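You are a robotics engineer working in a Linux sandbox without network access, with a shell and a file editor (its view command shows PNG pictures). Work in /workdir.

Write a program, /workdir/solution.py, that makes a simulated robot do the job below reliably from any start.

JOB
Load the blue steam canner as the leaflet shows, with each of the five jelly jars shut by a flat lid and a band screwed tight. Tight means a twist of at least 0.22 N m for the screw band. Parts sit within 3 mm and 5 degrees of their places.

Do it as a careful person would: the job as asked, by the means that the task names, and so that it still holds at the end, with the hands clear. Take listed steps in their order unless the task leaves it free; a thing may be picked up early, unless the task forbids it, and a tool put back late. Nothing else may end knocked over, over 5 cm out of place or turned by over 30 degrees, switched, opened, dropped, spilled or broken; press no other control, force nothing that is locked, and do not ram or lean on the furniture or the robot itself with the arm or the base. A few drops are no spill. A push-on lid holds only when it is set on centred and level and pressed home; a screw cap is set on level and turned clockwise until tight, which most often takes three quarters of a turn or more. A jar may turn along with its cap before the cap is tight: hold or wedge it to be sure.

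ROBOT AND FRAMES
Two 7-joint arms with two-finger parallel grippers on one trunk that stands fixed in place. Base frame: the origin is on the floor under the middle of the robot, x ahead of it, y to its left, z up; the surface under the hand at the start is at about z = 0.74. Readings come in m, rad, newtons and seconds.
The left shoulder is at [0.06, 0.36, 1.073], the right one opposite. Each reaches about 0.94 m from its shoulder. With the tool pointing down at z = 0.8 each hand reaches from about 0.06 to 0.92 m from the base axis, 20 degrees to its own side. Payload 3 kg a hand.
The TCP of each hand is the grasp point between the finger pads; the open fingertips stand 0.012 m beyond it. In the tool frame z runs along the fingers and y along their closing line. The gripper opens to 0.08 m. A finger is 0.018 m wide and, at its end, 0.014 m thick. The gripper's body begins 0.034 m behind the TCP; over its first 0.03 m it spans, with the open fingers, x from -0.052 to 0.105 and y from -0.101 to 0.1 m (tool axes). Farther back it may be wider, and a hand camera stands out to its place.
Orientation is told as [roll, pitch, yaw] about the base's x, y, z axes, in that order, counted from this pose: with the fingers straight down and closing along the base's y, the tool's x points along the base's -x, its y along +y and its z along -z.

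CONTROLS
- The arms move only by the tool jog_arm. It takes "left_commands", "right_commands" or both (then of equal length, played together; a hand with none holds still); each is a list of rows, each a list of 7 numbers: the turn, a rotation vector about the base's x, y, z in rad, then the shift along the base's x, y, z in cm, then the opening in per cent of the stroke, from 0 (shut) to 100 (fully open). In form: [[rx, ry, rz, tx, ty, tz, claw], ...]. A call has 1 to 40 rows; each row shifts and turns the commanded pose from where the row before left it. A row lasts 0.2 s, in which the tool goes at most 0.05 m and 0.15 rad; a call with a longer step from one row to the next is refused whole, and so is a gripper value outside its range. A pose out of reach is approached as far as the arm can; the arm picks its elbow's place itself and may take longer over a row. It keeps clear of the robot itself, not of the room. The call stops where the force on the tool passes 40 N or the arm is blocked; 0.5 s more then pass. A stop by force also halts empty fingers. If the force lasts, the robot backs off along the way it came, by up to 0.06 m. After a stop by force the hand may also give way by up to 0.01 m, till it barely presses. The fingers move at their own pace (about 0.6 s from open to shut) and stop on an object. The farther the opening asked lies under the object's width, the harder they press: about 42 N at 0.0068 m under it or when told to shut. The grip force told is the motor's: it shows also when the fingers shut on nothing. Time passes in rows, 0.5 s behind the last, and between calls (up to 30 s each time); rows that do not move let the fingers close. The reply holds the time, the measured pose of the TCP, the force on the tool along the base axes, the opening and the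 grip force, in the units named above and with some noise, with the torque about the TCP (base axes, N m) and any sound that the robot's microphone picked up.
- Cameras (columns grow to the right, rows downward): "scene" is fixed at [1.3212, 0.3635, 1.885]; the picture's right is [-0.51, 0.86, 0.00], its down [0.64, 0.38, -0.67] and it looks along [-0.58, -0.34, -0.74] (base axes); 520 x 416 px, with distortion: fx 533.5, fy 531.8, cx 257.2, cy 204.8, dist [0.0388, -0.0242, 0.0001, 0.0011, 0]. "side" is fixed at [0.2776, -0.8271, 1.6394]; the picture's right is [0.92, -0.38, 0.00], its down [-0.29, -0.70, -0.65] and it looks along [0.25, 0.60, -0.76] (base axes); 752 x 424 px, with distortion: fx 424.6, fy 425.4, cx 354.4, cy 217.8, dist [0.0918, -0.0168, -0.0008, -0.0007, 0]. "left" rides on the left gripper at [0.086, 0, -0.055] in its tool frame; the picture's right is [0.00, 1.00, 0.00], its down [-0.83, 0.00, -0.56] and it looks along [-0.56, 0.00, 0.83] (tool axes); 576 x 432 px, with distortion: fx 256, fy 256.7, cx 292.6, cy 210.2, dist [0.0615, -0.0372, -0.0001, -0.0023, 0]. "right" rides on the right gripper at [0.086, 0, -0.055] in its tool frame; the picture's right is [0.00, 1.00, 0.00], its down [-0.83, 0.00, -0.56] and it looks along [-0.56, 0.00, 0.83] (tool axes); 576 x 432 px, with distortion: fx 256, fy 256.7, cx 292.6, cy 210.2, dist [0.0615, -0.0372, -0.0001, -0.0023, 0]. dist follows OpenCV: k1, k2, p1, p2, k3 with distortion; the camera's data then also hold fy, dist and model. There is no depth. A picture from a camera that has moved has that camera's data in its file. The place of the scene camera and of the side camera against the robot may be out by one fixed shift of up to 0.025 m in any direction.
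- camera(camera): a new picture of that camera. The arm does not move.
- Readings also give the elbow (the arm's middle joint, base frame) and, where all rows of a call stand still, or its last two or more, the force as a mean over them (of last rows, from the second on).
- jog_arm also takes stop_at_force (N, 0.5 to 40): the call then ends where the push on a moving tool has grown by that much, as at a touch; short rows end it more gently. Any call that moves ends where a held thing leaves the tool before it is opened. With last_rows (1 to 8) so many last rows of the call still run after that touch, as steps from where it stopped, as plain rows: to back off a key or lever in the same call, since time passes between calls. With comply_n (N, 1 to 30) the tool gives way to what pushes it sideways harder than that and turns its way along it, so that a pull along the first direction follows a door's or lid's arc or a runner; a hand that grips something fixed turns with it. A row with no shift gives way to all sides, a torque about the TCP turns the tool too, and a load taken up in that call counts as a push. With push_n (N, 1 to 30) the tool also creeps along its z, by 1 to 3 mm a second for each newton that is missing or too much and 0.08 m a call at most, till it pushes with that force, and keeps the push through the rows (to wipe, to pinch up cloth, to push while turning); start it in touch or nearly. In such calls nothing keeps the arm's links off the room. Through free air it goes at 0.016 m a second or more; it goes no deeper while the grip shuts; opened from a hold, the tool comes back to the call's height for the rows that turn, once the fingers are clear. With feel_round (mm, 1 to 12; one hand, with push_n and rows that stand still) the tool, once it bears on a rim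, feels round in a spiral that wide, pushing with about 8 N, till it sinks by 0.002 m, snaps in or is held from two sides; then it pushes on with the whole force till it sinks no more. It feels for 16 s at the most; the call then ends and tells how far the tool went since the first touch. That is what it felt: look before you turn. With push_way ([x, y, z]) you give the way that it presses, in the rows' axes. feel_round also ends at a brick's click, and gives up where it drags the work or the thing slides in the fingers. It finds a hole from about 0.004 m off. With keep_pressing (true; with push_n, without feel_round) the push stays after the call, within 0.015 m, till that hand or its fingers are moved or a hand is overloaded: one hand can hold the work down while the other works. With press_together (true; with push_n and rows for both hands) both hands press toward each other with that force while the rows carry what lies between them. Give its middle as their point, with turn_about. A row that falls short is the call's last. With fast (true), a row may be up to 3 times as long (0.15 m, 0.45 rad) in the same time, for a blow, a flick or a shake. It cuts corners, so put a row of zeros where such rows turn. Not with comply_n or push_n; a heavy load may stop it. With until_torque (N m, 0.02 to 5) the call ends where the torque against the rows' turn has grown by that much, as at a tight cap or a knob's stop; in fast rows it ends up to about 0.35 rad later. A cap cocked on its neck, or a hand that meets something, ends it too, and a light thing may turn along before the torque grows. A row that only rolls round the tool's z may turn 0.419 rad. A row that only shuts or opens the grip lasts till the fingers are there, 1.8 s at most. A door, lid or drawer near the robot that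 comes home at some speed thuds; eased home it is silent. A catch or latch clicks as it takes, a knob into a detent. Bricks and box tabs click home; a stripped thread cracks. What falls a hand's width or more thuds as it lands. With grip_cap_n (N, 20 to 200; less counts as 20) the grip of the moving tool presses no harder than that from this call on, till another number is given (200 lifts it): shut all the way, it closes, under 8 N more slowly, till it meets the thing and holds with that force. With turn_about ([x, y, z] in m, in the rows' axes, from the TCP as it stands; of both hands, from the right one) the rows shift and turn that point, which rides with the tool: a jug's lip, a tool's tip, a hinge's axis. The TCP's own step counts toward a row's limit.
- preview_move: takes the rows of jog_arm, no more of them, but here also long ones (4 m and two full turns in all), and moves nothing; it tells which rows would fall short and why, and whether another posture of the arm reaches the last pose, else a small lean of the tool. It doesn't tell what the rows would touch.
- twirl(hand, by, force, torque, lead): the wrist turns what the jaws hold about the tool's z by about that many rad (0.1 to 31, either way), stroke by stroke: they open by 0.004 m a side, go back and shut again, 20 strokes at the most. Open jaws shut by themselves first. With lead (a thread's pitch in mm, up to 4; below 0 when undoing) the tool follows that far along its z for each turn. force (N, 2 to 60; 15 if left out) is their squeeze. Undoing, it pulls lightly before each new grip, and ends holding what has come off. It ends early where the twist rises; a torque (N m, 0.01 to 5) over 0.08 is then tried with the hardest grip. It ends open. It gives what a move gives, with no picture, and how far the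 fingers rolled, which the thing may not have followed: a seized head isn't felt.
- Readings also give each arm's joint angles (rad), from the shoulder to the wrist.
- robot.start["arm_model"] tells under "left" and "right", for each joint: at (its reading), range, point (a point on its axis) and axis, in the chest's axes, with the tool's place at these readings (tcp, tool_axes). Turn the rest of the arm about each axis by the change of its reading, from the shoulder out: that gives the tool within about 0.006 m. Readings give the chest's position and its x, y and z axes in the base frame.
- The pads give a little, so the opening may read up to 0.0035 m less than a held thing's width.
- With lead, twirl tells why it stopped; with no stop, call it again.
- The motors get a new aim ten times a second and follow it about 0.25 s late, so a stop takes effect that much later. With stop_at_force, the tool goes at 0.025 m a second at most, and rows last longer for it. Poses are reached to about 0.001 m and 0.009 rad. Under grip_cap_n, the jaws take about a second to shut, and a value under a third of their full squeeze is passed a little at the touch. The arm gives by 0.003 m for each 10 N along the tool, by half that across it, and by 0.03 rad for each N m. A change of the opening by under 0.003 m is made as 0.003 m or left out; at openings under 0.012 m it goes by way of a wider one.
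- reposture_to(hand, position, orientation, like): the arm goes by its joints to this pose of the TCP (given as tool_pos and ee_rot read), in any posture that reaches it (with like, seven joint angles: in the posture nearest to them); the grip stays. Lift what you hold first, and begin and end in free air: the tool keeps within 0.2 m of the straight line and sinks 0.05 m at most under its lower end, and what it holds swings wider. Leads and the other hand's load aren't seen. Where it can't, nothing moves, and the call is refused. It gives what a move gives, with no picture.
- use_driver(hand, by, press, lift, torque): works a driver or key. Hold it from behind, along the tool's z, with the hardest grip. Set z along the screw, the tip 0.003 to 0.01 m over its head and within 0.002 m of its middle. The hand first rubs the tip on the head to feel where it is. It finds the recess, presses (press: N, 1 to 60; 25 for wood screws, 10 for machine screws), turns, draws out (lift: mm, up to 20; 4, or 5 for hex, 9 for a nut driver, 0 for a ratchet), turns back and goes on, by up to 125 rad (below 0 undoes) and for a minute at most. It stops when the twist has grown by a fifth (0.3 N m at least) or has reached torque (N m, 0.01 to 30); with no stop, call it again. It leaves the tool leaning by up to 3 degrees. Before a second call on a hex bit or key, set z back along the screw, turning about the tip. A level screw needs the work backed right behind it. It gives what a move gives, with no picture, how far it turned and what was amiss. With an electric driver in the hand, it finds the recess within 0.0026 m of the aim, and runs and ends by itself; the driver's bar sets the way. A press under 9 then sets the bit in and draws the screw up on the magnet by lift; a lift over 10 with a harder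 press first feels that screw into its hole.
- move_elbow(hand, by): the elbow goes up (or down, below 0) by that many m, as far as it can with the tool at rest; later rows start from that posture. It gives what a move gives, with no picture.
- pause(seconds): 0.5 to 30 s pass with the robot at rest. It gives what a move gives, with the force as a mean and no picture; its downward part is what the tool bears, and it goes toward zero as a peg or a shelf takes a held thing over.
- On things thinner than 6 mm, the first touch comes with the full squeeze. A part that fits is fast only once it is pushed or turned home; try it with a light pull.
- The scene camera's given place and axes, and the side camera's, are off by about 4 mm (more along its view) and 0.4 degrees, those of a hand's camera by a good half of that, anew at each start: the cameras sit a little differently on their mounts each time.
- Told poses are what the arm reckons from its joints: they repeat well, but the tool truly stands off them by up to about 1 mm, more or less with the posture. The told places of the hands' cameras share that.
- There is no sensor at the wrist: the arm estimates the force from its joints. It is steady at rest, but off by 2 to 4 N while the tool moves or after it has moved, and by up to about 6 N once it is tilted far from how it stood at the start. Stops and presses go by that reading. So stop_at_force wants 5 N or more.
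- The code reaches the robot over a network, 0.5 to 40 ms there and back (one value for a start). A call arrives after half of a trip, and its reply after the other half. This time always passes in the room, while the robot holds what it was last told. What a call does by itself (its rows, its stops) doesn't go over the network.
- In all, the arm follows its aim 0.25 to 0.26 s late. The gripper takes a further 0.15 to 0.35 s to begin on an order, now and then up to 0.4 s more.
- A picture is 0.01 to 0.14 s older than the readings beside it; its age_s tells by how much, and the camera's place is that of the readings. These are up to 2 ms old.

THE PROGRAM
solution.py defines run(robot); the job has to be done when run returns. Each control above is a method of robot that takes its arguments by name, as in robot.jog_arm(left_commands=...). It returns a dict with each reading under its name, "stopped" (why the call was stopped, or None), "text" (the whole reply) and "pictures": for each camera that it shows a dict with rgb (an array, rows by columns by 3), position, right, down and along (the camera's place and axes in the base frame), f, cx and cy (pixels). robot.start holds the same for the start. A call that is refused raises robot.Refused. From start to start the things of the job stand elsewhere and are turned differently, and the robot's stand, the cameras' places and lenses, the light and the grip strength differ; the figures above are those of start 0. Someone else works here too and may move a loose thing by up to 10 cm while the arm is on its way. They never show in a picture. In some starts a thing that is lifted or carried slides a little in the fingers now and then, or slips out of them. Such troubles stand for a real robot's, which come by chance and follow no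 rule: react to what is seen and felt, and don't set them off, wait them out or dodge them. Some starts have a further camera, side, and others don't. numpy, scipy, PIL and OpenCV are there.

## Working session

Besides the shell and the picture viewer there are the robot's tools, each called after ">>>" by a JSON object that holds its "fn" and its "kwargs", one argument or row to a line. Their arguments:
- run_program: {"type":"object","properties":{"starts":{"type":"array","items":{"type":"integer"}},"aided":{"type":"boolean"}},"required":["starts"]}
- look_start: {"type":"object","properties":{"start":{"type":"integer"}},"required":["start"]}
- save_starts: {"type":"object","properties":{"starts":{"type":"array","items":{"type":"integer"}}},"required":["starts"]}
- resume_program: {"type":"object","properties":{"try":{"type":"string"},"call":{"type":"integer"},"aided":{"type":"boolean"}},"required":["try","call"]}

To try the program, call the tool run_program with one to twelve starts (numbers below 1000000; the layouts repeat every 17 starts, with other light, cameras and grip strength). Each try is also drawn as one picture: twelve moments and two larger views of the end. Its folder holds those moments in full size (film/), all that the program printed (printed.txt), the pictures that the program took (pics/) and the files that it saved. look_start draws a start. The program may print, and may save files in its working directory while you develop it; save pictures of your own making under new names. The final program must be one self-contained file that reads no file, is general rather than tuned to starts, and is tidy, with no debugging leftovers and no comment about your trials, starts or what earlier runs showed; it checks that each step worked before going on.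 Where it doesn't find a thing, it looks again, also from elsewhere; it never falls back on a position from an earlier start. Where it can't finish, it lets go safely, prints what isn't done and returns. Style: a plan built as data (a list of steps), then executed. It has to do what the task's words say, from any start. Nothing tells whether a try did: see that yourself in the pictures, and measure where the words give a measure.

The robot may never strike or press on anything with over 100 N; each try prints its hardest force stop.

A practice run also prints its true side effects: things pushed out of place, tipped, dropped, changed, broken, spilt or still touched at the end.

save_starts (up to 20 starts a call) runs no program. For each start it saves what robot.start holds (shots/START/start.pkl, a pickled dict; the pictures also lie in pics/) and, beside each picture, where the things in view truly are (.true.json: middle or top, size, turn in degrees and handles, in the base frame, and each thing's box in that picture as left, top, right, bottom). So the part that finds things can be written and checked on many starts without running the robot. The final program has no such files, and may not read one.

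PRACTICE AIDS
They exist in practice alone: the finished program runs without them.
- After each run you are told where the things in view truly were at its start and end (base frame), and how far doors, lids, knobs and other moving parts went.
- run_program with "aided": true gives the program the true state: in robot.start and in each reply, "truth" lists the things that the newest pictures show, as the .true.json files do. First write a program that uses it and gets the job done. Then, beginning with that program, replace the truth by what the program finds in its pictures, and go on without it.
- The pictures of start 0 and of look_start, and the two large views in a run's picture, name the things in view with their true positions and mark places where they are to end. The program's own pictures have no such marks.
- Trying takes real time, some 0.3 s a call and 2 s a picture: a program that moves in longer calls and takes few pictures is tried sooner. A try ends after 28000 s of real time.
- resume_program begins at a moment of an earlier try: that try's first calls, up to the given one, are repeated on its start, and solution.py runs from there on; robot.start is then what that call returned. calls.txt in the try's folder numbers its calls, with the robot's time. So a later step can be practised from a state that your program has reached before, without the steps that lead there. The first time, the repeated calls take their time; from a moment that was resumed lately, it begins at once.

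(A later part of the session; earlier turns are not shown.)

```bash
cd /workdir/dev; cat head.py consts.py view.py; cat build.sh
```

```text
"""Loads the steam canner in the leaflet's order: rack, jars, lids, bands screwed tight, dome and thermometer.

All things are found with the hands' cameras. The plan is a list of steps; each step checks its own result, and one
that goes wrong is tried again after a new look at the table. Lengths are in m and angles in rad, in the base frame.
A thing's foot is the middle of its underside.
"""
import itertools
from collections import namedtuple

import cv2
import numpy as np
from scipy import ndimage
from scipy.optimize import least_squares
from scipy.spatial.transform import Rotation

TABLE = 0.74
UP = np.array([0.0, 0.0, 1.0])
TOOL_DOWN = np.diag([-1.0, 1.0, -1.0])


def unit(v):
    v = np.asarray(v, float)
    return v / np.linalg.norm(v, axis=-1, keepdims=True)


def turn(vector):
    return Rotation.from_rotvec(vector).as_matrix()


def heading(angle):
    return np.stack([np.cos(angle), np.sin(angle), np.zeros_like(angle)], -1)


def wrap(angle):
    return (angle + np.pi) % (2 * np.pi) - np.pi


def at(point, z):
    return np.array([point[0], point[1], z], float)


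def apart(a, b):
    """The level distance between points."""
    return np.linalg.norm(np.asarray(a)[..., :2] - np.asarray(b)[..., :2], axis=-1)


def bearing(point, origin):
    return np.arctan2(point[1] - origin[1], point[0] - origin[0])


# A finger from its tip to its root: z in the tool's axes, then its inner and outer face from the jaw's opening.
FINGER = [(0.012, -0.001, 0.015), (-0.010, 0.0, 0.018), (-0.030, 0.006, 0.030), (-0.045, 0.0, 0.036)]
POCKET_RADIUS, HOLE_RADIUS, PLATE = 0.060, 0.016, 0.011
DIAL_RADIUS, DIAL_HALF, STEM_RADIUS, STEM_TIP = 0.0196, 0.005, 0.003, 0.042
RAIL, JAR_RIM, KNOB_TOP, FINGERTIP = 0.758, 0.813, 0.094, 0.012
OVER_PAN, CRUISE, HIGH = 0.792, 0.895, 0.935
PROBES = np.array([(0, 0, 0), (1, 0, 0), (-1, 0, 0), (0, 1, 0), (0, -1, 0), (2, 0, 0), (-2, 0, 0)])
AHEAD = np.array([0.7, 0.0, TABLE])  # the middle of the area that is searched
YAWS = np.radians(np.arange(-180, 180, 6))
RACK_PLAY = np.radians(np.arange(-9, 10, 1.5))
EASY_POSTURE = [0.0, -0.55, 0.0, 2.7, 0.0, 1.0, 0.0]
SIDEWAYS_POSTURE = [0.4, 0.3, -0.3, 2.3, 1.4, 1.6, -2.0]

# How a round thing looks: its edges as circles (radius, height over its foot) and how well they must fit,
# then a circle on it, its colour there and the share of the circle that must show it.
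Look = namedtuple("Look", "circles fit probe colour share")
LOOKS = {
    "pan": Look([(0.110, 0.0375), (0.1045, 0.0375), (0.0963, 0.026)], 0.12, (0.106, 0.035), "blue", 0.1),
    "rack": Look([(0.0936, 0.011), (0.011, 0.060)], 0.2, (0.080, 0.011), "metal", 0.3),
    "knob": Look([(0.0105, 0.060), (0.011, 0.049)], 0.18, (0.006, 0.060), "black", 0.3),
    "jar": Look([(0.0193, 0.058), (0.0222, 0.058), (0.0193, 0.051)], 0.22, (0.014, 0.055), "jelly", 0.25),
    "lid": Look([(0.023, 0.003), (0.023, 0.0028), (0.0186, 0.003)], 0.3, (0.012, 0.002), "metal", 0.5),
    "band": Look([(0.0182, 0.013), (0.0258, 0.013)], 0.25, (0.022, 0.013), "gold", 0.4),
    "shut jar": Look([(0.0182, 0.061), (0.0258, 0.061)], 0.25, (0.022, 0.061), "gold", 0.4),
    "dial": Look([(0.0191, 0.1045)], 0.25, (0.01, 0.1045), "pale", 0.7),
    "dome": Look([(0.018, 0.094), (0.0053, 0.094), (0.018, 0.080)], 0.25, (0.012, 0.094), "black", 0.0),
    "block": Look([(0.0036, 0.027)], 0.1, (0.0, 0.027), "spot", 0.0),
}

# A thing that may lie anyhow, about its middle and along its axis: half its height, its rims (radius, level and how
# much of them shows from the far end), its wall (radius, from, to), coloured rings (radius, level, colour), the ways
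# in which it rests (tilt of the axis, height of the middle) and how well it must fit.
Body = namedtuple("Body", "half rims wall patches rests fit")
BODIES = {
    "thermometer": Body(0.005, [(0.0191, 0.005, 0.5), (0.0196, -0.005, 0.5)], (0.003, -0.042, -0.007),
                        [(0.0157, 0.0, "metal")], [(3.14, 0.005), (1.13, 0.02), (0.26, 0.0406)], 0.165),
    "jar": Body(0.029, [(0.0193, 0.022, 0.5), (0.0222, 0.029, 0.5), (0.0235, -0.025, 0.5)], (0.0235, -0.025, 0.011),
                [(0.012, 0.0, "jelly")], [(0, 0.029), (1.57, 0.0255), (3.14, 0.029)], 0.18),
    "shut jar": Body(0.029, [(0.0258, 0.032, 0.5), (0.0182, 0.032, 0), (0.0258, 0.019, 0.5), (0.0235, -0.025, 0.5)],
                     (0.0235, -0.025, 0.011), [(0.012, 0.0, "jelly"), (0.022, 0.032, "gold")],
                     [(0, 0.029), (1.57, 0.0255), (3.14, 0.032)], 0.24),
    "lid": Body(0.002, [(0.023, 0.001, 0.5), (0.023, -0.001, 0.5), (0.0186, 0.001, 0), (0.0186, -0.001, 0)],
                (0.023, -0.001, 0.001), [(0.021, 0.001, "metal"), (0.021, -0.001, "jelly")],
                [(0, 0.002), (0, 0.01), (0, 0.02), (0.2, 0.006), (0.45, 0.013), (0.45, 0.019)], 0.33),
    "band": Body(0.0065, [(0.0258, 0.0065, 0.5), (0.0182, 0.0065, 1), (0.0258, -0.0065, 0.5), (0.0235, -0.0065, 0)],
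                 (0.0258, -0.0065, 0.0065), [(0.0245, 0.0, "gold")],
                 [(0, 0.0065), (3.14, 0.0065), (0, 0.0145), (0.3, 0.013), (2.84, 0.013), (1.57, 0.0258)], 0.25),
}
RESTS_IN_RACK = [(0.2, 0.048), (0.4, 0.051), (0.6, 0.052), (0.8, 0.053), (1.1, 0.054), (1.4, 0.054), (3.14, 0.046)]

# How a part is handled: the height of the grip over its foot, its width there, the jaws' opening round it,
# how far the hand may lean, and the height of its foot when it sits in the canner.
Part = namedtuple("Part", "grip width opening lean seat")
PARTS = {
    "rack": Part(0.056, 0.0215, 0.040, 0.55, 0.744),
    "jar": Part(0.045, 0.051, 0.064, 0.45, 0.755),
    "lid": Part(0.0105, 0.044, 0.058, 0.0, 0.8115),
    "band": Part(0.015, 0.050, 0.062, 0.0, 0.8076),
    "shut jar": Part(0.050, 0.051, 0.062, 0.2, 0.755),
    "dome": Part(0.087, 0.0355, 0.056, 0.55, 0.768),
}

# What is seen of a jar in each of its states: the kind of look and the height of that look's foot.
TOPS = {"jar": ("jar", 0.755), "lid": ("lid", 0.8115), "tight": ("shut jar", 0.755)}

# The room that a thing takes, as rings round its foot: inner radius, outer radius, height.
SHAPES = {
    "pan": [(0.095, 0.111, 0.038)],
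    "rack": [(-1, 0.094, 0.024), (-1, 0.011, 0.062)],
    "jar": [(-1, 0.026, 0.061)],
    "lid": [(-1, 0.023, 0.003)],
    "band": [(-1, 0.026, 0.013)],
    "shut jar": [(-1, 0.026, 0.061)],
    "dome": [(-1, 0.103, 0.055), (-1, 0.085, 0.068), (-1, 0.05, 0.076), (-1, 0.018, 0.094)],
    "block": [(-1, 0.034, 0.027)],
    "rail": [(-1, 0.012, 0.0), (-1, 0.031, -0.010)],
    "meter": [(-1, 0.032, 0.040), (-1, 0.02, 0.0505)],
    "bump": [(-1, 0.0, 0.003)],
}

def sample(image, uv):
    """The image's values between its pixels; zero outside it."""
    flat = uv.reshape(-1, 2)
    padded = np.zeros((len(flat) // 1024 * 1024 + 1024, 2), np.float32)
    padded[:len(flat)] = flat
    values = cv2.remap(image, padded.reshape(-1, 1024, 2), None, cv2.INTER_LINEAR)
    return values.reshape(-1, *image.shape[2:])[:len(flat)].reshape(uv.shape[:-1] + image.shape[2:])


class Camera:
    """What is learnt of a hand's camera: its true place on the mount and how it shows the table's wood."""

    def __init__(self):
        self.mount = np.zeros(6)
        self.wood = None


class View:
    """A picture of a hand's camera, with its colours and edges and without the hand itself."""

    def __init__(self, picture, camera, tcp, tool, opening):
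        self.picture, self.tcp, self.tool = picture, tcp, tool
        self.focal = np.array([picture["f"], picture.get("fy", picture["f"])])
        self.middle = np.array([picture["cx"], picture["cy"]])
        self.distortion = np.array(picture.get("dist", np.zeros(5)), float)
        self.remount(camera.mount)
        self.free = self.mask_hand(opening)
        rgb = cv2.GaussianBlur(picture["rgb"].astype(np.float32), (0, 0), 0.7)

        slope = cv2.Scharr(rgb, -1, 1, 0) + 1j * cv2.Scharr(rgb, -1, 0, 1)
        twice, power = (slope ** 2).sum(2), (abs(slope) ** 2).sum(2)
        twice *= self.free / (cv2.dilate(power, np.ones((5, 5))) + 12 * np.percentile(power, 40) + 2e4)
        self.edges = np.dstack([twice.real, twice.imag, self.free]).astype(np.float32)

        tones = np.log(rgb + 8) @ np.float32([[1, 0, -1], [0.5, -1, 0.5], [1 / 3] * 3]).T
        if camera.wood is None:
            woody = (tones[..., 0] > 0.2) & (abs(tones[..., 1]) < 0.08) & (rgb.max(2) < 250) & (self.free > 0)
            camera.wood = np.median(tones[woody], 0)
        warm, pink, self.light = np.moveaxis(tones - camera.wood, -1, 0)
        jelly, glare = pink + 0.1 * warm > 0.05, rgb[..., :2].min(2) > 235
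        wood = (abs(warm) < 0.2) & (abs(pink) < 0.06)
        spot = cv2.morphologyEx(self.light, cv2.MORPH_BLACKHAT, np.ones((9, 9))) > 0.15
        colours = {
            "wood": wood,
            "jelly": jelly,
            "blue": warm < -0.55,
            "gold": (pink < -0.045) & (warm > -0.2) | glare,
            "metal": (warm > -0.65) & (warm < -0.2) & ~jelly,
            "pale": self.light > -0.25,
            "black": (self.light < -0.15) & (warm < -0.05) & ~jelly,
            "spot": cv2.dilate(np.uint8(spot & (cv2.blur(np.float32(wood), (15, 15)) > 0.7)), np.ones((3, 3))),
        }
        self.colours = {name: mask * self.free for name, mask in colours.items()}

    def remount(self, mount):
        """Correct the camera's told place by a shift and a turn in its own axes."""
        told = Rotation.from_matrix([self.picture[key] for key in ("right", "down", "along")]).as_matrix()
        self.origin = self.picture["position"] + mount[:3] @ told
        self.axes = turn(mount[3:]) @ told

    def mask_hand(self, opening):
        """One where the picture shows the room, zero where it shows the fingers."""
        mask = np.ones(self.picture["rgb"].shape[:2], np.uint8)
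        for side, ends in itertools.product((-1, 1), zip(FINGER, FINGER[1:])):
            corners = [(x, side * (opening / 2 + y), z) for z, *ys in ends for y in ys for x in (-0.011, 0.011)]
            outline = self.pixels(self.tcp + corners @ self.tool.T).astype(np.int32)
            cv2.fillConvexPoly(mask, cv2.convexHull(outline), 0)
        mask[-25:] = 0
        return cv2.erode(mask, np.ones((5, 5)), borderValue=0).astype(np.float32)

    def pixels(self, points):
        """Where points lie in the picture."""
        x, y, z = np.tensordot(self.axes, points - self.origin, (1, -1))
        x, y = x / np.maximum(z, 1e-3), y / np.maximum(z, 1e-3)
        k1, k2, p1, p2, k3 = self.distortion
        r2 = np.minimum(x * x + y * y, 2.3)
        radial = 1 + r2 * (k1 + r2 * (k2 + r2 * k3)) + 2 * np.clip(p1 * y + p2 * x, -0.1, 0.1)
        return np.stack([x * radial + p2 * r2, y * radial + p1 * r2], -1) * self.focal + self.middle

    def read(self, image, points):
        return sample(image, self.pixels(points))

    def follow(self, curves):
        """For each point of the curves: how well an edge runs along it (-1 to 1) and whether it is in view."""
        uv = self.pixels(curves)
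        way = np.gradient(uv[..., 0] + 1j * uv[..., 1], axis=-1) ** 2
        found = sample(self.edges, uv)
        return -(found[..., 0] * way.real + found[..., 1] * way.imag) / (abs(way) + 1e-9), found[..., 2]
#!/bin/bash
# build.sh [debug [extra.py | RUN CALL [COUNT]]]
cd /workdir/dev
{ cat head.py consts.py; echo; cat view.py; echo; cat find.py motion.py job.py plan.py
  [ "$1" = debug ] && cat debug.py
  if [ -n "$3" ]; then echo "def run(robot): resume(robot, '$2', $3, ${4:-99})"; elif [ -n "$2" ]; then cat $2; fi; } > ../solution.py
python3 -c "import ast;ast.parse(open('/workdir/solution.py').read())" && wc -l ../solution.py
```

```bash
cd /workdir/dev; cat find.py
```

```text
def level_grid(centre, half, cell):
    """Points on a level rectangle round the centre; half is its half size, or those along x and y."""
    steps = [np.arange(-size, size + cell / 2, cell) for size in np.broadcast_to(half, 2)]
    return centre + np.stack(np.meshgrid(*steps, [0.0], indexing="ij"), -1)[:, :, 0]


def ring(radius, height, count=48):
    return radius * heading(np.arange(count) * 2 * np.pi / count) + height * UP


def climb(score, start, steps, halvings=4):
    """The best place near the start, by a pattern search; score rates many places at once."""
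    moves = np.array(list(itertools.product(*[(0, -step, step) if step else (0,) for step in steps])))
    for _ in range(12 * halvings):
        scores = score(start + moves)
        best = np.argmax(scores)
        start = start + moves[best]
        if best == 0:
            moves, halvings = moves / 2, halvings - 1
            if not halvings:
                break
    return scores[best], start


def edge_fit(view, curves):
    """How well the picture's edges follow each set of curves, as far as they are in view."""
    along, seen = view.follow(curves)
    return along.sum((-2, -1)) / np.maximum(seen.sum((-2, -1)), 0.75 * np.prod(seen.shape[-2:]))


def circle_fit(view, kind, feet):
    """How well things of a kind on these feet explain the picture's edges."""
    circles = np.array([ring(*circle) for circle in LOOKS[kind].circles])
    parts = np.array_split(feet, 1 + len(feet) // 2000)
    return np.concatenate([edge_fit(view, part[:, None, None] + circles) for part in parts])


def coloured(view, kind, feet):
    """Whether things on these feet would show enough of their colour."""
    look = LOOKS[kind]
    probes = feet[..., None, :] + ring(*look.probe)
    return view.read(view.colours[look.colour], probes).sum(-1) >= look.share * view.read(view.free, probes).sum(-1)


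def on_circle(view, image, grid, radius, height):
    """The image's mean on a level circle round each point of the grid."""
    steps = int(radius / (grid[1, 0, 0] - grid[0, 0, 0]))
    circle = cv2.circle(np.zeros((2 * steps + 1,) * 2, np.float32), (steps, steps), steps, 1)
    return cv2.filter2D(view.read(image, grid + height * UP), -1, circle / circle.sum())


def summits(grid, scores, least, spacing):
    """The local best points of the grid, best first."""
    size = int(2 * spacing / (grid[1, 0, 0] - grid[0, 0, 0]))
    tops = (scores == ndimage.maximum_filter(scores, size)) & (scores > least)
    found = []
    for index in np.argsort(-scores[tops]):
        if all(apart(grid[tops][index], other) > spacing for _, other in found):
            found.append((scores[tops][index], grid[tops][index]))
    return found


def search(views, kind, centre, half):
    """Things of a kind that stand on the centre's level, roughly, as (fit, foot) and best first."""
    look, grid, least = LOOKS[kind], level_grid(centre, half, 0.002), 0.25 if kind == "pan" else 0.5
    seen = np.array([on_circle(view, view.free, grid, *look.probe) for view in views])
    colours = np.array([on_circle(view, view.colours[look.colour], grid, *look.probe) for view in views])
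    likely = ndimage.maximum_filter(colours.sum(0) > least * np.maximum(seen.sum(0), 1.0), 3)
    fits = np.zeros(seen.shape)
    for view, fit, colour in zip(views, fits, colours):
        worth = likely & (ndimage.maximum_filter(colour, 3) > 0.8 * least)
        fit[worth] = circle_fit(view, kind, grid[worth])
    fits = ndimage.maximum_filter(fits, (1, 5, 5)) * 0.7 + ndimage.uniform_filter(fits, (1, 3, 3)) * 0.3
    return summits(grid, (fits * seen).sum(0) / (seen.sum(0) + 0.5), 0.1, 0.04)


def search_patches(views, colour, centre, half):
    """Small patches of a colour on the wood that show in two views or more, as (score, point) and best first."""
    grid, scores = level_grid(centre, half, 0.002), []
    for view in views:
        core, around, wood = (on_circle(view, view.colours[name], grid, radius, 0.016)
                              for name, radius in ((colour, 0.008), (colour, 0.034), ("wood", 0.04)))
        scores.append(cv2.GaussianBlur((core - around).clip(0) * np.sqrt(wood.clip(0)), (0, 0), 2))
    return summits(grid, np.sqrt(np.sort(scores, 0)[-2:].prod(0)), 0.1, 0.04)


def body_fit(view, kind, middles, axes, colour=0.0):
    """How well things with these middles and axes explain the picture's edges and, by a weight, its colours."""
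    body, middles, axes = BODIES[kind], middles[:, None], np.broadcast_to(axes, middles.shape)[:, None]
    towards = unit(view.origin - middles)
    facing = (towards * axes).sum(-1)
    across = unit(np.cross(axes, towards))
    x, y, _ = ring(1, 0, 40).T
    circle = x[:, None] * np.cross(across, axes) + y[:, None] * across
    along = np.linspace(*body.wall[1:], 20)[:, None]
    wall = np.r_[along, along[::-1]] * axes + body.wall[0] * np.repeat([1, -1], 20)[:, None] * across
    curves = [radius * circle + level * axes for radius, level, _ in body.rims] + [wall]
    shown = [1.0 * ((facing * level > 0) | (x > 1 - 2 * share)) for _, level, share in body.rims]
    hidden = np.linalg.norm(np.cross(wall + DIAL_HALF * axes, towards), axis=-1) < DIAL_RADIUS * facing
    shown.append(min(1.0, np.ptp(along) / 0.035) * ~(hidden & (kind == "thermometer")))
    fits = (view.follow(middles[:, None] + np.stack(curves, 1))[0] * np.stack(shown, 1)).sum((1, 2)) / 120
    for radius, level, name in body.patches if colour else ():
        share = view.read(view.colours[name], middles + radius * circle + level * axes).mean(1)
        fits += colour * share * (facing[:, 0] * level >= 0)
    return fits


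def refine_body(views, kind, middle, axis, resting=False):
    """The fit, middle and axis of the thing near this pose; resting keeps its lowest point on the table."""
    body, first = BODIES[kind], unit(np.cross(axis, [0.6, 0.7, 0.4]))
    tips = np.array([first, np.cross(axis, first)]) / 0.03
    corners = np.array([rim[:2] for rim in body.rims] + [body.wall[:2]])

    def unpack(poses):
        axes = unit(axis + poses[:, 3:] @ tips)
        lowest = TABLE + (corners @ [apart(axes, UP), -axes[:, 2]]).max(0)
        return np.c_[poses[:, :2], lowest if resting else np.maximum(lowest, poses[:, 2])], axes

    fit, pose = climb(lambda poses: np.mean([body_fit(view, kind, *unpack(poses)) for view in views], 0),
                      np.r_[middle, 0, 0], [0.002, 0.002, 0 if resting else 0.002, 0.002, 0.002])
    return fit, *(part[0] for part in unpack(pose[None]))


def find_body(views, kind, near, rests):
    """The fit, middle and axis of a thing near a point, tried in each of these ways to rest."""

    def fit_of(middles, axis):
        return np.mean([body_fit(view, kind, middles, axis, colour=0.2) for view in views], 0)

    tries = []
    for tilt, height in rests:
        middles = level_grid(at(near, TABLE + height), 0.03, 0.002).reshape(-1, 3)
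        for way in np.linspace(0, 2 * np.pi, int(1 + 22 * np.sin(tilt)), endpoint=False):
            axis = np.sin(tilt) * heading(way) + np.cos(tilt) * UP
            fits = fit_of(middles, axis)
            tries.append((fits.max(), middles[fits.argmax()], axis))
    tries.sort(key=lambda one: -one[0])
    poses = [refine_body(views, kind, middle, sign * axis, resting=kind == "thermometer")
             for _, middle, axis in tries[:6] for sign in (1, -1)]
    return max(poses, key=lambda pose: fit_of(pose[1][None], pose[2]))


def find_held(views, kind, tcp, tool, middle, axis):
    """The fit, middle and axis of a thing that may have slid and tipped in a hand from this pose in the tool's axes."""
    slides = level_grid(np.zeros(3), 0.018, 0.0015).reshape(-1, 3) @ tool.T[[0, 2, 1]]
    middle, poses = tcp + tool @ middle, []
    for tipped in (tool @ turn([0, tip, 0]) @ axis for tip in (0, -0.15, 0.15)):
        fits = np.mean([body_fit(view, kind, middle + slides, tipped) for view in views], 0)
        poses += [refine_body(views, kind, middle + slide, tipped) for slide in (0.0, *slides[np.argsort(-fits)[:4]])]
    return max(poses, key=lambda one: one[0])


def upturned(view, kind, foot):
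    """Whether a lid or a band that lies on this foot's level looks the wrong way up."""
    if kind not in ("lid", "band"):
        return False
    middles = level_grid(foot + BODIES[kind].half * UP, 0.002, 0.0005).reshape(-1, 3)
    return body_fit(view, kind, middles, -UP, 0.3).max() > body_fit(view, kind, middles, UP, 0.3).max()


def locate(view, kind, near, half):
    """The foot of the thing that stands within half of a point and on its level, or None."""
    feet = level_grid(near, half, 0.001).reshape(-1, 3)
    best = feet[np.argsort(-circle_fit(view, kind, feet))[:3]]
    fit, foot = max((climb(lambda some: circle_fit(view, kind, some), foot, [0.0005, 0.0005, 0]) for foot in best),
                    key=lambda one: one[0])
    return foot if fit > LOOKS[kind].fit and coloured(view, kind, foot) and not upturned(view, kind, foot) else None


def slide_of(view, kind, foot):
    """How far a held thing hangs below this foot; zero unless the picture clearly tells otherwise."""
    slides = np.arange(-0.003, 0.014, 0.0002)
    fits = circle_fit(view, kind, foot - np.outer(slides, UP))
    return slides[fits.argmax()] if fits.max() > fits[abs(slides) < 0.0015].max() + 0.04 else 0.0


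def dark_dots(view, centre, half):
    """The middles of the small spots on the centre's level that are darker than all round them."""
    cell = 0.0006
    points = level_grid(centre, half, cell)
    light = cv2.GaussianBlur(view.read(view.light, points), (0, 0), 1.5)
    around = np.rint(ring(8, 0, 12)[:, :2]).astype(int)
    contrast = np.min([np.roll(light, step, (0, 1)) for step in around], 0) - light
    depth = cv2.GaussianBlur(light, (0, 0), 5) - cv2.GaussianBlur(light, (0, 0), 1.5)
    peaks = (depth == ndimage.maximum_filter(depth, 9)) & (contrast > 0.15)
    i, j = np.nonzero(peaks & ndimage.binary_erosion(view.read(view.free, points) > 0.99, iterations=8))
    dots = points[i, j]
    for axis, (a, b) in enumerate([(depth[i - 1, j], depth[i + 1, j]), (depth[i, j - 1], depth[i, j + 1])]):
        dots[:, axis] += cell * (b - a) / (4 * depth[i, j] - 2 * a - 2 * b + 1e-9)
    return dots


def pocket_floors(foot, yaw):
    return foot + POCKET_RADIUS * heading(yaw + np.radians(np.arange(0, 360, 72))) + PLATE * UP


def rack_holes(foot, yaw):
    """The rack's steam holes: seven in each of the five pockets."""
    rosette = np.r_[[[0, 0, 0]], HOLE_RADIUS * heading(yaw + np.radians(np.arange(18, 378, 60)))]
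    return (pocket_floors(foot, yaw)[:, None] + rosette).reshape(-1, 3)


def match_holes(view, foot, yaws, scales=(1.0,)):
    """Steam holes in view of a rack near this foot: its best yaw, the holes' places and their numbers."""
    dots = dark_dots(view, foot + PLATE * UP, 0.1)
    best = (0.0, yaws[0], dots[:0], np.zeros(0, int))
    for yaw, scale in itertools.product(yaws, scales):
        gaps = dots[:, None] - foot - (rack_holes(foot, yaw) - foot) * (scale, scale, 1)
        for shift in gaps[np.linalg.norm(gaps, axis=2) < 0.009][::2]:
            misses = apart(gaps, shift)
            score, near = np.exp(-(misses.min(1) / 0.0015) ** 2).sum(), misses.min(1) < 0.0025
            if score > best[0]:
                best = (score, yaw, dots[near], misses.argmin(1)[near])
    return best[1:]


def calibrate(views, foot):
    """From several views of the rack: the camera's place on its mount and the rack's foot and yaw, or None."""

    def best_match(view):
        feet = [one for one in (foot, locate(view, "rack", foot, 0.02)) if one is not None]
        yaws, scales = np.radians(np.arange(0, 360, 2)), np.linspace(0.955, 1.045, 5)
        return max((match_holes(view, one, yaws, scales) for one in feet), key=lambda one: len(one[2]))

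    matches = [best_match(view) for view in views]
    seen = [(view, view.pixels(dots), holes) for view, (_, dots, holes) in zip(views, matches) if len(holes) >= 9]
    if len(seen) < 2:
        return None

    def misses(guess):
        places = rack_holes(at(guess[6:], foot[2]), guess[8])
        for view in views:
            view.remount(guess[:6])
        errors = [(view.pixels(places[holes]) - uv).ravel() for view, uv, holes in seen]
        return np.concatenate(errors + [guess[:3] / 0.006, guess[3:6] / 0.008])

    yaw = max(matches, key=lambda one: len(one[2]))[0]
    fit = least_squares(misses, np.r_[np.zeros(6), foot[:2], yaw], loss="soft_l1", f_scale=0.7, x_scale=0.001)
    return (fit.x[:6], at(fit.x[6:], foot[2]), fit.x[8]) if np.percentile(abs(fit.fun), 80) < 1.0 else None
```

```bash
cd /workdir/dev; cat motion.py; cat dv.py; cat debug.py
```

```text
class Trouble(Exception):
    """A step went wrong and has to be looked at again."""


class OutOfReach(Trouble):
    """An arm fell short of a pose."""


def require(condition, trouble):
    if not condition:
        raise Trouble(trouble)


def attitude(yaw, lean=0.0):
    """Tool axes: turned by yaw, the fingers leaning by lean towards the side away from the camera."""
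    return turn(np.multiply.outer(yaw, UP)) @ turn([0, -lean, 0]) @ TOOL_DOWN


def yaw_of(axes):
    """The turn about the vertical that is left of these tool axes once they are set upright."""
    _, _, z, w = Rotation.from_matrix(axes @ TOOL_DOWN).as_quat()
    return wrap(2 * np.arctan2(z, w))


def upright_lean(axis):
    """The hand's lean at which an axis, given in the tool's axes, points up."""
    return np.arctan2(-axis[0], -axis[2])


def hand_outline(opening):
    """Points on the fingers and the gripper's body, in the tool's axes."""
    z, inner, outer = np.array(FINGER[2::-1]).T
    fingers = [(x, side * (opening / 2 + np.interp(level, z, face)), level) for level in np.linspace(z[0], z[-1], 7)
               for face in (inner, outer) for x in (-0.009, 0.0, 0.009) for side in (-1, 1)]
    body = level_grid([0, 0, -0.034], (0.03, 0.1), 0.02).reshape(-1, 3)
    mount = level_grid([0.027, 0, -0.034], (0.08, 0.03), 0.02).reshape(-1, 3)
    return np.concatenate([fingers, body, mount, mount[:4] - 0.04 * UP, mount[-4:] - 0.04 * UP])


def grip_point(kind, foot):
    """Where a part is gripped; on the lids' rail there is room to take it deeper between the fingers."""
    return foot + (0.005 if foot[2] > RAIL - 0.001 else PARTS[kind].grip) * UP


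# What a hand holds: its kind, how far under the grip its foot hangs, and the hand's pose for putting it back.
Hold = namedtuple("Hold", "kind drop origin axes")


class Arm:
    """One arm with its gripper and camera. Both arms share the robot's newest readings."""

    def __init__(self, robot, readings, name):
        self.robot, self.readings, self.name = robot, readings, name
        self.side = 1.0 if name == "left" else -1.0
        self.home = np.array([0.42, self.side * 0.42, 1.05])
        self.shoulder = np.add(readings["arm_model"][name]["point"][0], readings["chest position"])
        self.camera, self.hold, self.lobby, self.opening = Camera(), None, None, self.width

    def read(self, key):
        return np.array(self.readings[f"{self.name}_{key}"], float)

    pos = property(lambda self: self.read("tool_pos"))
    width = property(lambda self: float(self.read("width")))
    axes = property(lambda self: Rotation.from_euler("xyz", self.read("ee_rot")).as_matrix() @ TOOL_DOWN)

    def call(self, control, **arguments):
        reply = getattr(self.robot, control)(**arguments)
        self.readings.update(reply)
        return reply

    def easy_yaw(self, point):
        """The yaw at which the last joint is in the middle of its range."""
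        return bearing(point, self.shoulder) - self.side * np.pi / 4

    def stretch(self, point, axes):
        """The distance from the shoulder to the wrist."""
        fingers = axes[..., 2]
        flange = point - 0.207 * fingers - self.shoulder
        along = (flange * fingers).sum(-1, keepdims=True)
        return np.hypot(along[..., 0], np.linalg.norm(flange - along * fingers, axis=-1) - 0.088)

    def within_reach(self, point, axes):
        """The point, drawn in towards the shoulder as far as the arm needs it."""
        while self.stretch(point, axes) > 0.704 and apart(point, self.shoulder) > 0.5:
            point = point - 0.002 * heading(bearing(point, self.shoulder))
        return point

    def row(self, spin=(0, 0, 0), shift=(0, 0, 0)):
        """A row for jog_arm that keeps the opening last asked for."""
        return [*map(float, spin), *(100 * float(value) for value in shift), min(100.0, self.opening / 0.0008)]

    def path(self, poses, step):
        """The hand's pose, then poses at most a row apart through the given ones, within the last joint's range."""
        path = [(self.pos, self.axes)]
        for pose in poses:
            ends = path[-1], pose
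            yaws = [self.easy_yaw(point) + wrap(yaw_of(axes) - self.easy_yaw(point)) for point, axes in ends]
            first, last = (turn(-yaw * UP) @ axes for yaw, (_, axes) in zip(yaws, ends))
            tip, way = Rotation.from_matrix(last @ first.T).as_rotvec(), ends[1][0] - ends[0][0]
            count = int(max(np.linalg.norm(way) / step, np.hypot(yaws[1] - yaws[0], np.linalg.norm(tip)) / 0.139)) + 1
            path += [(ends[0][0] + share * way, turn(np.interp(share, (0, 1), yaws) * UP) @ turn(share * tip) @ first)
                     for share in np.arange(1, count + 1) / count]
        return path

    def rows(self, poses, step):
        path = self.path(poses, step)
        return [self.row(Rotation.from_matrix(b[1] @ a[1].T).as_rotvec(), b[0] - a[0]) for a, b in zip(path, path[1:])]

    def jog(self, rows, **options):
        """Play the rows until they are stopped or fall short; returns the last reply."""
        for first in range(0, len(rows), 40):
            reply = self.call("jog_arm", **{f"{self.name}_commands": rows[first:first + 40]}, **options)
            if reply["stopped"] or "out of reach" in reply["text"]:
                break
        return reply

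    def follow(self, poses, step=0.045):
        """Go through these poses in free air and come to rest."""
        reply = self.jog(self.rows(poses, step) + [self.row()] * 2)
        require(not reply["stopped"], f"the {self.name} arm was {reply['stopped']}")
        if "out of reach" in reply["text"]:
            raise OutOfReach(f"the {self.name} arm doesn't reach there")

    def move(self, point, axes=None, step=0.045):
        self.follow([(point, self.axes if axes is None else axes)], step)

    def align(self, point, axes):
        """Go to a pose, then take out what the arm fell short by."""
        self.move(point, axes)
        if np.linalg.norm(self.pos - point) > 0.0003:
            self.move(point, axes)
        require(np.linalg.norm(self.pos - point) < 0.003, f"the {self.name} arm doesn't reach there")

    def creep(self, point, step=0.005, force=7):
        """Go slowly towards a point until something is touched; returns the way that is left."""
        self.jog(self.rows([(point, self.axes)], step), stop_at_force=force)
        return np.linalg.norm(self.pos - point)

    def reposture(self, point, axes, posture):
        """Go to a pose by the joints, into the posture nearest to the given one."""
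        angles = Rotation.from_matrix(axes @ TOOL_DOWN).as_euler("xyz").tolist()
        reply = self.call("reposture_to", hand=self.name, position=point.tolist(), orientation=angles, like=posture)
        require(not reply["stopped"], f"the {self.name} arm was {reply['stopped']}")

    def reach_in(self, point, axes):
        """From home, lay the hand over by the joints in a lobby on its own side, then come in to the point."""
        lobby = np.array([max(point[0], 0.56), self.side * 0.26, 1.0])
        self.reposture(lobby, axes, SIDEWAYS_POSTURE)
        self.lobby = lobby
        self.follow([(point - 0.02 * axes[:, 2], axes), (point, axes)])

    def straighten(self):
        """Draw back or up, then go home by the joints, fingers down and elbow up; failing that, from elsewhere."""
        if self.lobby is not None:
            lobby, self.lobby = self.lobby, None
            self.jog(self.rows([(self.pos - 0.05 * self.axes[:, 2], self.axes), (lobby, self.axes)], 0.025))
        elif self.pos[2] < 0.97:
            self.jog(self.rows([(self.within_reach(at(self.pos, 0.99), self.axes), self.axes)], 0.03))
        for ahead, inward in ((0.2, 0.06), (0.15, 0.16), (0.0, 0.0)):
            try:
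                return self.reposture(self.home, attitude(0), EASY_POSTURE)
            except self.robot.Refused:
                self.move(self.home + (ahead, -self.side * inward, 0.0), attitude(0))

    def roll(self, angle):
        """Turn the hand about its fingers."""
        self.jog([self.row(self.axes[:, 2] * angle / 12)] * 12 + [self.row()] * 2)

    def grip(self, opening, force=200):
        self.opening = opening
        self.jog([self.row()], grip_cap_n=force)

    def holds(self, width):
        return abs(self.width - width) < 0.004

    def look(self):
        picture = self.call("camera", camera=self.name)["pictures"][self.name]
        return View(picture, self.camera, self.pos, self.axes, self.width)
import sys,os,pickle,glob; sys.path.insert(0,'/workdir/dev')
import lib
from lib import pk,save,grid
for _f in ('head','consts','view','find'):
    if os.path.exists(f'/workdir/dev/{_f}.py'): exec(compile(open(f'/workdir/dev/{_f}.py').read(),_f,'exec'))
def hand(p):
    d=lambda h:np.linalg.norm(np.array(p['state'][h+'_tool_pos'])-p['pic']['position']); return min(('left','right'),key=d)
WOOD={}
def V(p,mount=np.zeros(6),run=None):
    h=hand(p); s=p['state']; cam=Camera(); cam.mount=mount
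    if run:
        if (run,h) not in WOOD:
            q=sorted(glob.glob(f'/workdir/runs/{run}/p*_{h}_*.pkl'))[0]; q=pickle.load(open(q,'rb')); c=Camera(); View(q['pic'],c,np.array(q['state'][h+'_tool_pos']),Rotation.from_euler('xyz',q['state'][h+'_ee_rot']).as_matrix()@TOOL_DOWN,.08); WOOD[run,h]=c.wood
        cam.wood=WOOD[run,h]
    return View(p['pic'],cam,np.array(s[h+'_tool_pos']),Rotation.from_euler('xyz',s[h+'_ee_rot']).as_matrix()@TOOL_DOWN,s[h+'_width'])
def TT(p,name): return [t for t in p['truth'] if name in t['name']]
def TC(p,name): return [np.array(t['centre']) for t in TT(p,name)]
S11=(17,19,20,21,30,18,22,23,28,31,32,26)
def draw(v,curves,k=2,col=(0,255,0)):
    im=cv2.resize(v.picture['rgb'],None,fx=k,fy=k,interpolation=cv2.INTER_CUBIC)
    for u,w in ((v.pixels(np.concatenate([np.reshape(c,(-1,3)) for c in curves]))+.5)*k-.5) if len(curves) else []:
        if abs(u)<1e4 and abs(w)<1e4: cv2.circle(im,(int(round(u)),int(round(w))),1,col,-1)
    return im
def truecal(run,h):
    f=f'/workdir/dev/cache_{run}_{h}.pkl'
    if os.path.exists(f): return pickle.load(open(f,'rb'))
    D=[]
    for p in pk(run,f'p*_{h}_*.pkl'):
        t=TT(p,'rack')[0]; c=np.array(t['centre']); z=.751 if c[2]<.773 else .755
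        if c[2]>.777 or np.linalg.norm(c-p['pic']['position'])>.27: continue
        v=V(p); d=dark_dots(v,at(c,z),.1); H=rack_holes([*c[:2],np.radians(t['yaw']-18)],z)
        if len(d) and len(match(d,H,.006)[0])>=13: D.append((v,v.pixels(d),H,z))
    x=np.zeros(6+3*len(D))
    if not D: return x
    def HH(x,k,H): c=H.mean(0); q=x[6+3*k:9+3*k]; return (H-c)@turn([0,0,q[2]]).T+c+[q[0],q[1],0]
    for g in (.007,.003):
        M=[]
        for k,(v,uv,H,z) in enumerate(D): v.remount(x[:6]); M.append(match(v.ground(uv,z),HH(x,k,H),g))
        def fn(x):
            for v,*_ in D: v.remount(x[:6])
            return np.concatenate([(v.pixels(HH(x,k,H)[i])-uv[d]).ravel()*.3 for k,((v,uv,H,z),(d,i)) in enumerate(zip(D,M))]+[x[:3]/.006,x[3:6]/.008,x[6:]/np.tile([.0005,.0005,.005],len(D))])
        x=least_squares(fn,x,loss='soft_l1',x_scale=.001).x
    pickle.dump(x[:6],open(f,'wb')); return x[:6]
R9=[f'009_start{s}' for s in (1,2,3,4,6,9)]; R11=[f'011_start{s}' for s in S11]
def views(runs,pat):
    for r in runs:
        for f in sorted(glob.glob(f'/workdir/runs/{r}/{pat}')):
            p=pickle.load(open(f,'rb')); p['name']=r[:3]+'_'+r.split('start')[1]+'/'+os.path.basename(f)[:-4]; yield p,V(p,truecal(r,hand(p)),r)
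def nearest(p,v,name): return min(TC(p,name),key=lambda c:apart(c,v.tcp))
def shots(ss):
    for s in ss:
        st=lib.load(s); T=lib.alltruth(s)
        for h in ('left','right'):
            p={'pic':st['pictures'][h],'state':st,'truth':T,'name':f'shot{s}/{h}'}; yield p,V(p)

NAME={'pan':'pan','rack':'rack','jar':'jelly','lid':'sealing','band':'band','dome':'dome'}
FOOT={'pan':.74,'rack':.74,'jar':.74,'lid':.758,'band':.74,'dome':.74}
np.set_printoptions(linewidth=200,suppress=True)
def C(f):
    p=pickle.load(open(f,'rb')); p['pic']['rgb']=cv2.imdecode(p['pic']['rgb'],1); p['name']=f.split('runs/')[1][:-4].replace('start','')
    h=p['hand']; s=p['state']; cam=Camera(); cam.mount=p['mount']; cam.wood=p['wood']
    return p,View(p['pic'],cam,np.array(s[h+'_tool_pos']),Rotation.from_euler('xyz',s[h+'_ee_rot']).as_matrix()@TOOL_DOWN,s[h+'_width'])
def CS(pat): return (C(f) for f in sorted(glob.glob('/workdir/runs/'+pat+'.pkl')))
def show(pats,n=3,name='a',k=1):
    ims=[]
    for pat in pats:
        for p,v in CS(pat):
            im=p['pic']['rgb'].copy(); cv2.putText(im,p['name'],(5,20),0,.55,(255,255,0),2); ims.append(im)
    save(name,grid(ims,n),k)
def meter_curves(d,a):
    u=unit(np.cross(a,[.6,.7,.4])); w=np.cross(a,u); x,y,_=ring(DIAL_RADIUS,0,30).T; rim=x[:,None]*u+y[:,None]*w
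    return [d+rim-DIAL_HALF*a,d+rim+DIAL_HALF*a,d+np.linspace(0,STEM_TIP,10)[:,None]*a]
def meter_crop(v,d,a,h=50,k=4):
    im=cv2.copyMakeBorder(draw(v,meter_curves(d,a),k),999,999,999,999,0); u,w=(v.pixels(d+.01*a)*k).astype(int).clip(-500,2500)+999; return im[w-h*k:w+h*k,u-h*k:u+h*k]


# ---- dev only
import pickle, time, functools, sys
_log = open("log.txt", "w"); _S = {"n": 0, "job": None, "tag": ""}
def LOG(*a):
    j = _S["job"]; print("%6.1f" % (j.left.readings["clock"] if j else 0), *a, file=_log, flush=True)
def _f(v):
    if isinstance(v, Arm): return v.name
    if isinstance(v, np.ndarray) and v.shape == (3, 3) and abs(np.linalg.det(v) - 1) < 0.01: return "A(%.2f,%.2f)" % (yaw_of(v), np.arcsin(np.clip(-v[2, 0], -1, 1)))
    if isinstance(v, (list, tuple)): return "[" + " ".join(_f(x) for x in v) + "]"
    if isinstance(v, np.ndarray): return str(np.round(v, 4)).replace("\n", "")
    if isinstance(v, float): return "%.4f" % v
    if callable(v) or isinstance(v, View): return "_"
    return str(v)
_N = {"pan": "pan", "rack": "rack", "knob": "rack", "jar": "jelly", "shut jar": "jelly", "lid": "sealing", "band": "band", "tight band": "band", "dome": "dome", "meter": "thermo", "thermometer": "thermo", "dial": "thermo"}
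def TRUE(kind, near):
    ts = [t for t in _S["job"].left.readings.get("truth", []) if _N.get(kind, "?") in t["name"]]
    if not ts: return None
    return min(ts, key=lambda t: np.linalg.norm(np.array([*t["centre"][:2], t["foot_top_z"][0]]) - near))
def TS(kind, near):
    t = TRUE(kind, near)
    return "" if not t else "true %s z%.3f yaw %d tilt %d" % (t["centre"][:2], t["foot_top_z"][0], t["yaw"], t["tilt"])
_init = Job.__init__
def __init(self, robot): _init(self, robot); _S["job"] = self
Job.__init__ = __init
_call = Arm.call
def __call(self, control, **k):
    try: r = _call(self, control, **k); _S["n"] += 1
    except self.robot.Refused as e: LOG('   REFUSED', self.name, _f(self.pos), self.read('joint angles'), _f(np.array(k.get('position', 0.))), _f(np.array(k.get('orientation', 0.))), e); raise
    if control == "camera":
        pic = dict(r["pictures"][self.name]); pic["rgb"] = cv2.imencode(".png", pic["rgb"])[1]
        fr = sys._getframe(); names = []
        while fr: names.append(fr.f_code.co_name); fr = fr.f_back
        tag = next((n for n in names if n in ("survey", "calibrate_camera", "approach", "lower", "sight_round", "inspect", "gauge")), "check")
        pickle.dump({"pic": pic, "truth": r.get("truth"), "mount": self.camera.mount, "wood": self.camera.wood, "hand": self.name, "hold": self.hold and tuple(self.hold),
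                     "state": {a: b for a, b in self.readings.items() if a not in ("pictures", "arm_model", "truth")}}, open("c%04d_%s_%s.pkl" % (_S["n"], _S["tag"], tag), "wb"))
    elif "out of reach" in r.get("text", ""): LOG("   #%d" % _S["n"], self.name, _f(self.pos), [l for l in r["text"].split("\n") if "out of reach" in l])
    elif control == "reposture_to": LOG("   #%d" % _S["n"], self.name, "reposture", _f(self.pos.round(2)), self.read("joint angles").round(1), r["stopped"] or "")
    elif r.get("stopped") or "push_n" in k or "until_torque" in k:
        LOG("   #%d" % _S["n"], self.name, control, {a: b for a, b in k.items() if "commands" not in a}, _f(self.pos), "yaw %.2f" % yaw_of(self.axes), "F", self.read("contact_force"), "T", self.read("torque"), "w %.4f" % self.width, (r.get("stopped") or "")[:110])
    if "sound" in r.get("text", "") or "thud" in r.get("text", "") or "crack" in r.get("text", ""): LOG("   SOUND", [l for l in r["text"].split("\n") if "sound" in l or "thud" in l or "crack" in l])
    return r
Arm.call = __call
_locate = locate
def locate(view, kind, near, half):
    foot = _locate(view, kind, near, half)
    t = TRUE(kind, near if foot is None else foot); s = ""
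    if t and foot is not None: s = "err %s z%.3f tilt %d" % (((foot[:2] - t["centre"][:2]) * 1e3).round(1), t["foot_top_z"][0], t["tilt"])
    LOG("#%d locate" % _S["n"], kind, "NONE near %s %s" % (_f(near), TS(kind, near)) if foot is None else "%s moved %s fit %.2f %s" % (_f(foot[:2]), ((foot - near)[:2] * 1e3).round(1), circle_fit(view, kind, foot[None])[0], s))
    return foot
_slide = slide_of
def slide_of(view, kind, foot):
    r = _slide(view, kind, foot); t = TRUE(kind, foot)
    LOG("#%d slide" % _S["n"], kind, "%.1f" % (r * 1e3), "true %s tilt %d" % (((np.array([*t["centre"][:2], t["foot_top_z"][0]]) - foot) * 1e3).round(1), t["tilt"]) if t else ""); return r
def TM():
    t = TRUE("meter", np.zeros(3)); return "true %s tilt %d" % (t["centre"], t["tilt"]) if t else ""
_fm = find_body
def TB(kind, m):
    t = TRUE(kind, m); return "true %s tilt %d" % (t["centre"], t["tilt"]) if t else ""
def find_body(views, kind, near, rests):
    f, d, s = _fm(views, kind, near, rests); LOG("#%d find_body" % _S["n"], kind, "%.2f" % f, _f(d - 0.0185 * s * (kind == "thermometer")), "tilt %.1f" % np.degrees(np.arccos(s[2])), TB(kind, d)); return f, d, s
def _wrap(cls, name, after=None):
    f = getattr(cls, name)
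    def g(self, *a, **k):
        r = f(self, *a, **k); LOG("#%d" % _S["n"], name, _f(a) if name != "lower" else a[0].hold.kind, "->", _f(r) if r is not None else "", after(self, *a) if after else ""); return r
    setattr(cls, name, g)
for _n in ("choose", "serve", "turn_rack", "sight_pocket", "find_loose", "sight_round"): _wrap(Job, _n)
_wrap(Job, "calibrate_camera", lambda j, a: "%s %s yaw %.1f %s" % ((a.camera.mount[:3] * 1e3).round(1), np.degrees(a.camera.mount[3:]).round(2), np.degrees(j.rack_yaw), TS("rack", j.pan)))
_wrap(Job, "grasp", lambda j, a, k, p, w: "at %s w %.4f %s" % (_f(a.pos), a.width, TS(k, p - 0.02 * UP)))
_wrap(Job, "lower", lambda j, a, s, *r: "at %s left %.1f %s" % (_f(a.pos), 1e3 * (a.pos[2] - a.hold.drop - s[2]), TS(a.hold.kind, s)))
_wrap(Job, "twist", lambda j, a, s: "%s %s | %s" % (_S.pop("tw", ""), TS("band", a.pos), TS("jar", a.pos)))
_tf = Job.twist_felt
def __tf(j, n):
    r = _tf(j, n); _S["i"] = r if n > 3 else _S["i"]; _S["tw"] = _S.get("tw", "") + (" (%.2f,%.2f)" % tuple(r) if n > 3 else " %.2f,%.2f" % tuple(r - _S["i"])); return r
Job.twist_felt = __tf
_fr = Job.follow_rack
def __fr(j, v, angles):
    y = j.rack_yaw; _fr(j, v, angles); LOG("#%d follow_rack %.0f of %.0f yaw %.0f" % (_S["n"], np.degrees(j.rack_yaw - y), np.degrees(-angles[0]), np.degrees(j.rack_yaw) % 72), TS("rack", j.pan), [(1e3 * apart(f, TRUE("jar", f)["centre"])).round(1) for f, s in zip(j.jars, j.pockets) if s != "empty" and TRUE("jar", f)])
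Job.follow_rack = __fr
_g = Job.gauge
def __g(j, a, k, d0, s0):
    d, s = _g(j, a, k, d0, s0); m = a.pos + a.axes @ (d - 0.0185 * s * (k == "thermometer")); LOG("#%d gauge" % _S["n"], _f(d0), _f(s0), "->", _f(d), _f(s), _f(m), "tilt %.1f" % np.degrees(np.arccos((a.axes @ s)[2])), TB(k, m)); return d, s
Job.gauge = __g
_wrap(Job, "centre_lid", lambda j, a, s: "%s | %s" % (TS("lid", s), TS("jar", s))); _wrap(Job, "grip_across"); _wrap(Job, "set_aside", lambda j, a, *r: _f([a.hold.origin, a.hold.axes])); _wrap(Job, "insert_meter", lambda *a: TM())
_carry = carry_out
def carry_out(job, step):
    _S["tag"] = step.name.replace(" ", "-")[:8].strip("-"); t = time.process_time(); LOG("STEP #%d" % _S["n"], step.name); r = _carry(job, step); LOG("   cpu %.1f" % (time.process_time() - t)); return r
_print = print
def print(*a, **k):
    if "file" not in k: LOG("PRINT #%d" % _S["n"], *a, _S.pop("tw", "")); _print(" ".join(str(x) for x in a)[:150])
    else: _print(*a, **k)
np.set_printoptions(suppress=True, legacy="1.25") if np.__version__ >= "2" else np.set_printoptions(suppress=True)

import glob as _glob
_carry2 = carry_out
def _save(job, step):
    d = {k: v for k, v in job.__dict__.items() if k not in ("left", "right", "views")}
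    arms = {a.name: (a.camera.mount, a.camera.wood, a.hold and tuple(a.hold), a.opening) for a in (job.left, job.right)}
    pickle.dump((step.name, d, arms, job.left.readings["arm_model"]), open("state_%04d.pkl" % _S["n"], "wb"))
def carry_out(job, step):
    _save(job, step); return _carry2(job, step)
def restore(robot, folder, call):
    name, d, arms, model = pickle.load(open("/workdir/runs/%s/state_%04d.pkl" % (folder, call), "rb"))
    class R:
        start = {**robot.start, "arm_model": model}
        def __getattr__(self, k): return getattr(robot, k)
    job = Job(R()); job.__dict__.update(d); job.attempt = 0; job.__dict__.pop("missing", 0); job.table.setdefault("shut jar", []); job.misses = {k: [] for k in SHAPES}; _S["n"] = call
    for a in (job.left, job.right): a.camera.mount, a.camera.wood, h, a.opening = arms[a.name]; a.hold = h and Hold(*h)
    return name, job
def resume(robot, folder, call, count=99):
    name, job = restore(robot, folder, call); plan = make_plan(job); i = [s.name for s in plan].index(name)
    ok = all(carry_out(job, s) for s in plan[i:i + count]); job.let_go(); print("resumed:", ok)
_run = run
def run(robot):
    try: _run(robot)
    except Exception:
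        import traceback; LOG(traceback.format_exc()); _print("CRASH", traceback.format_exc()[-200:])
```

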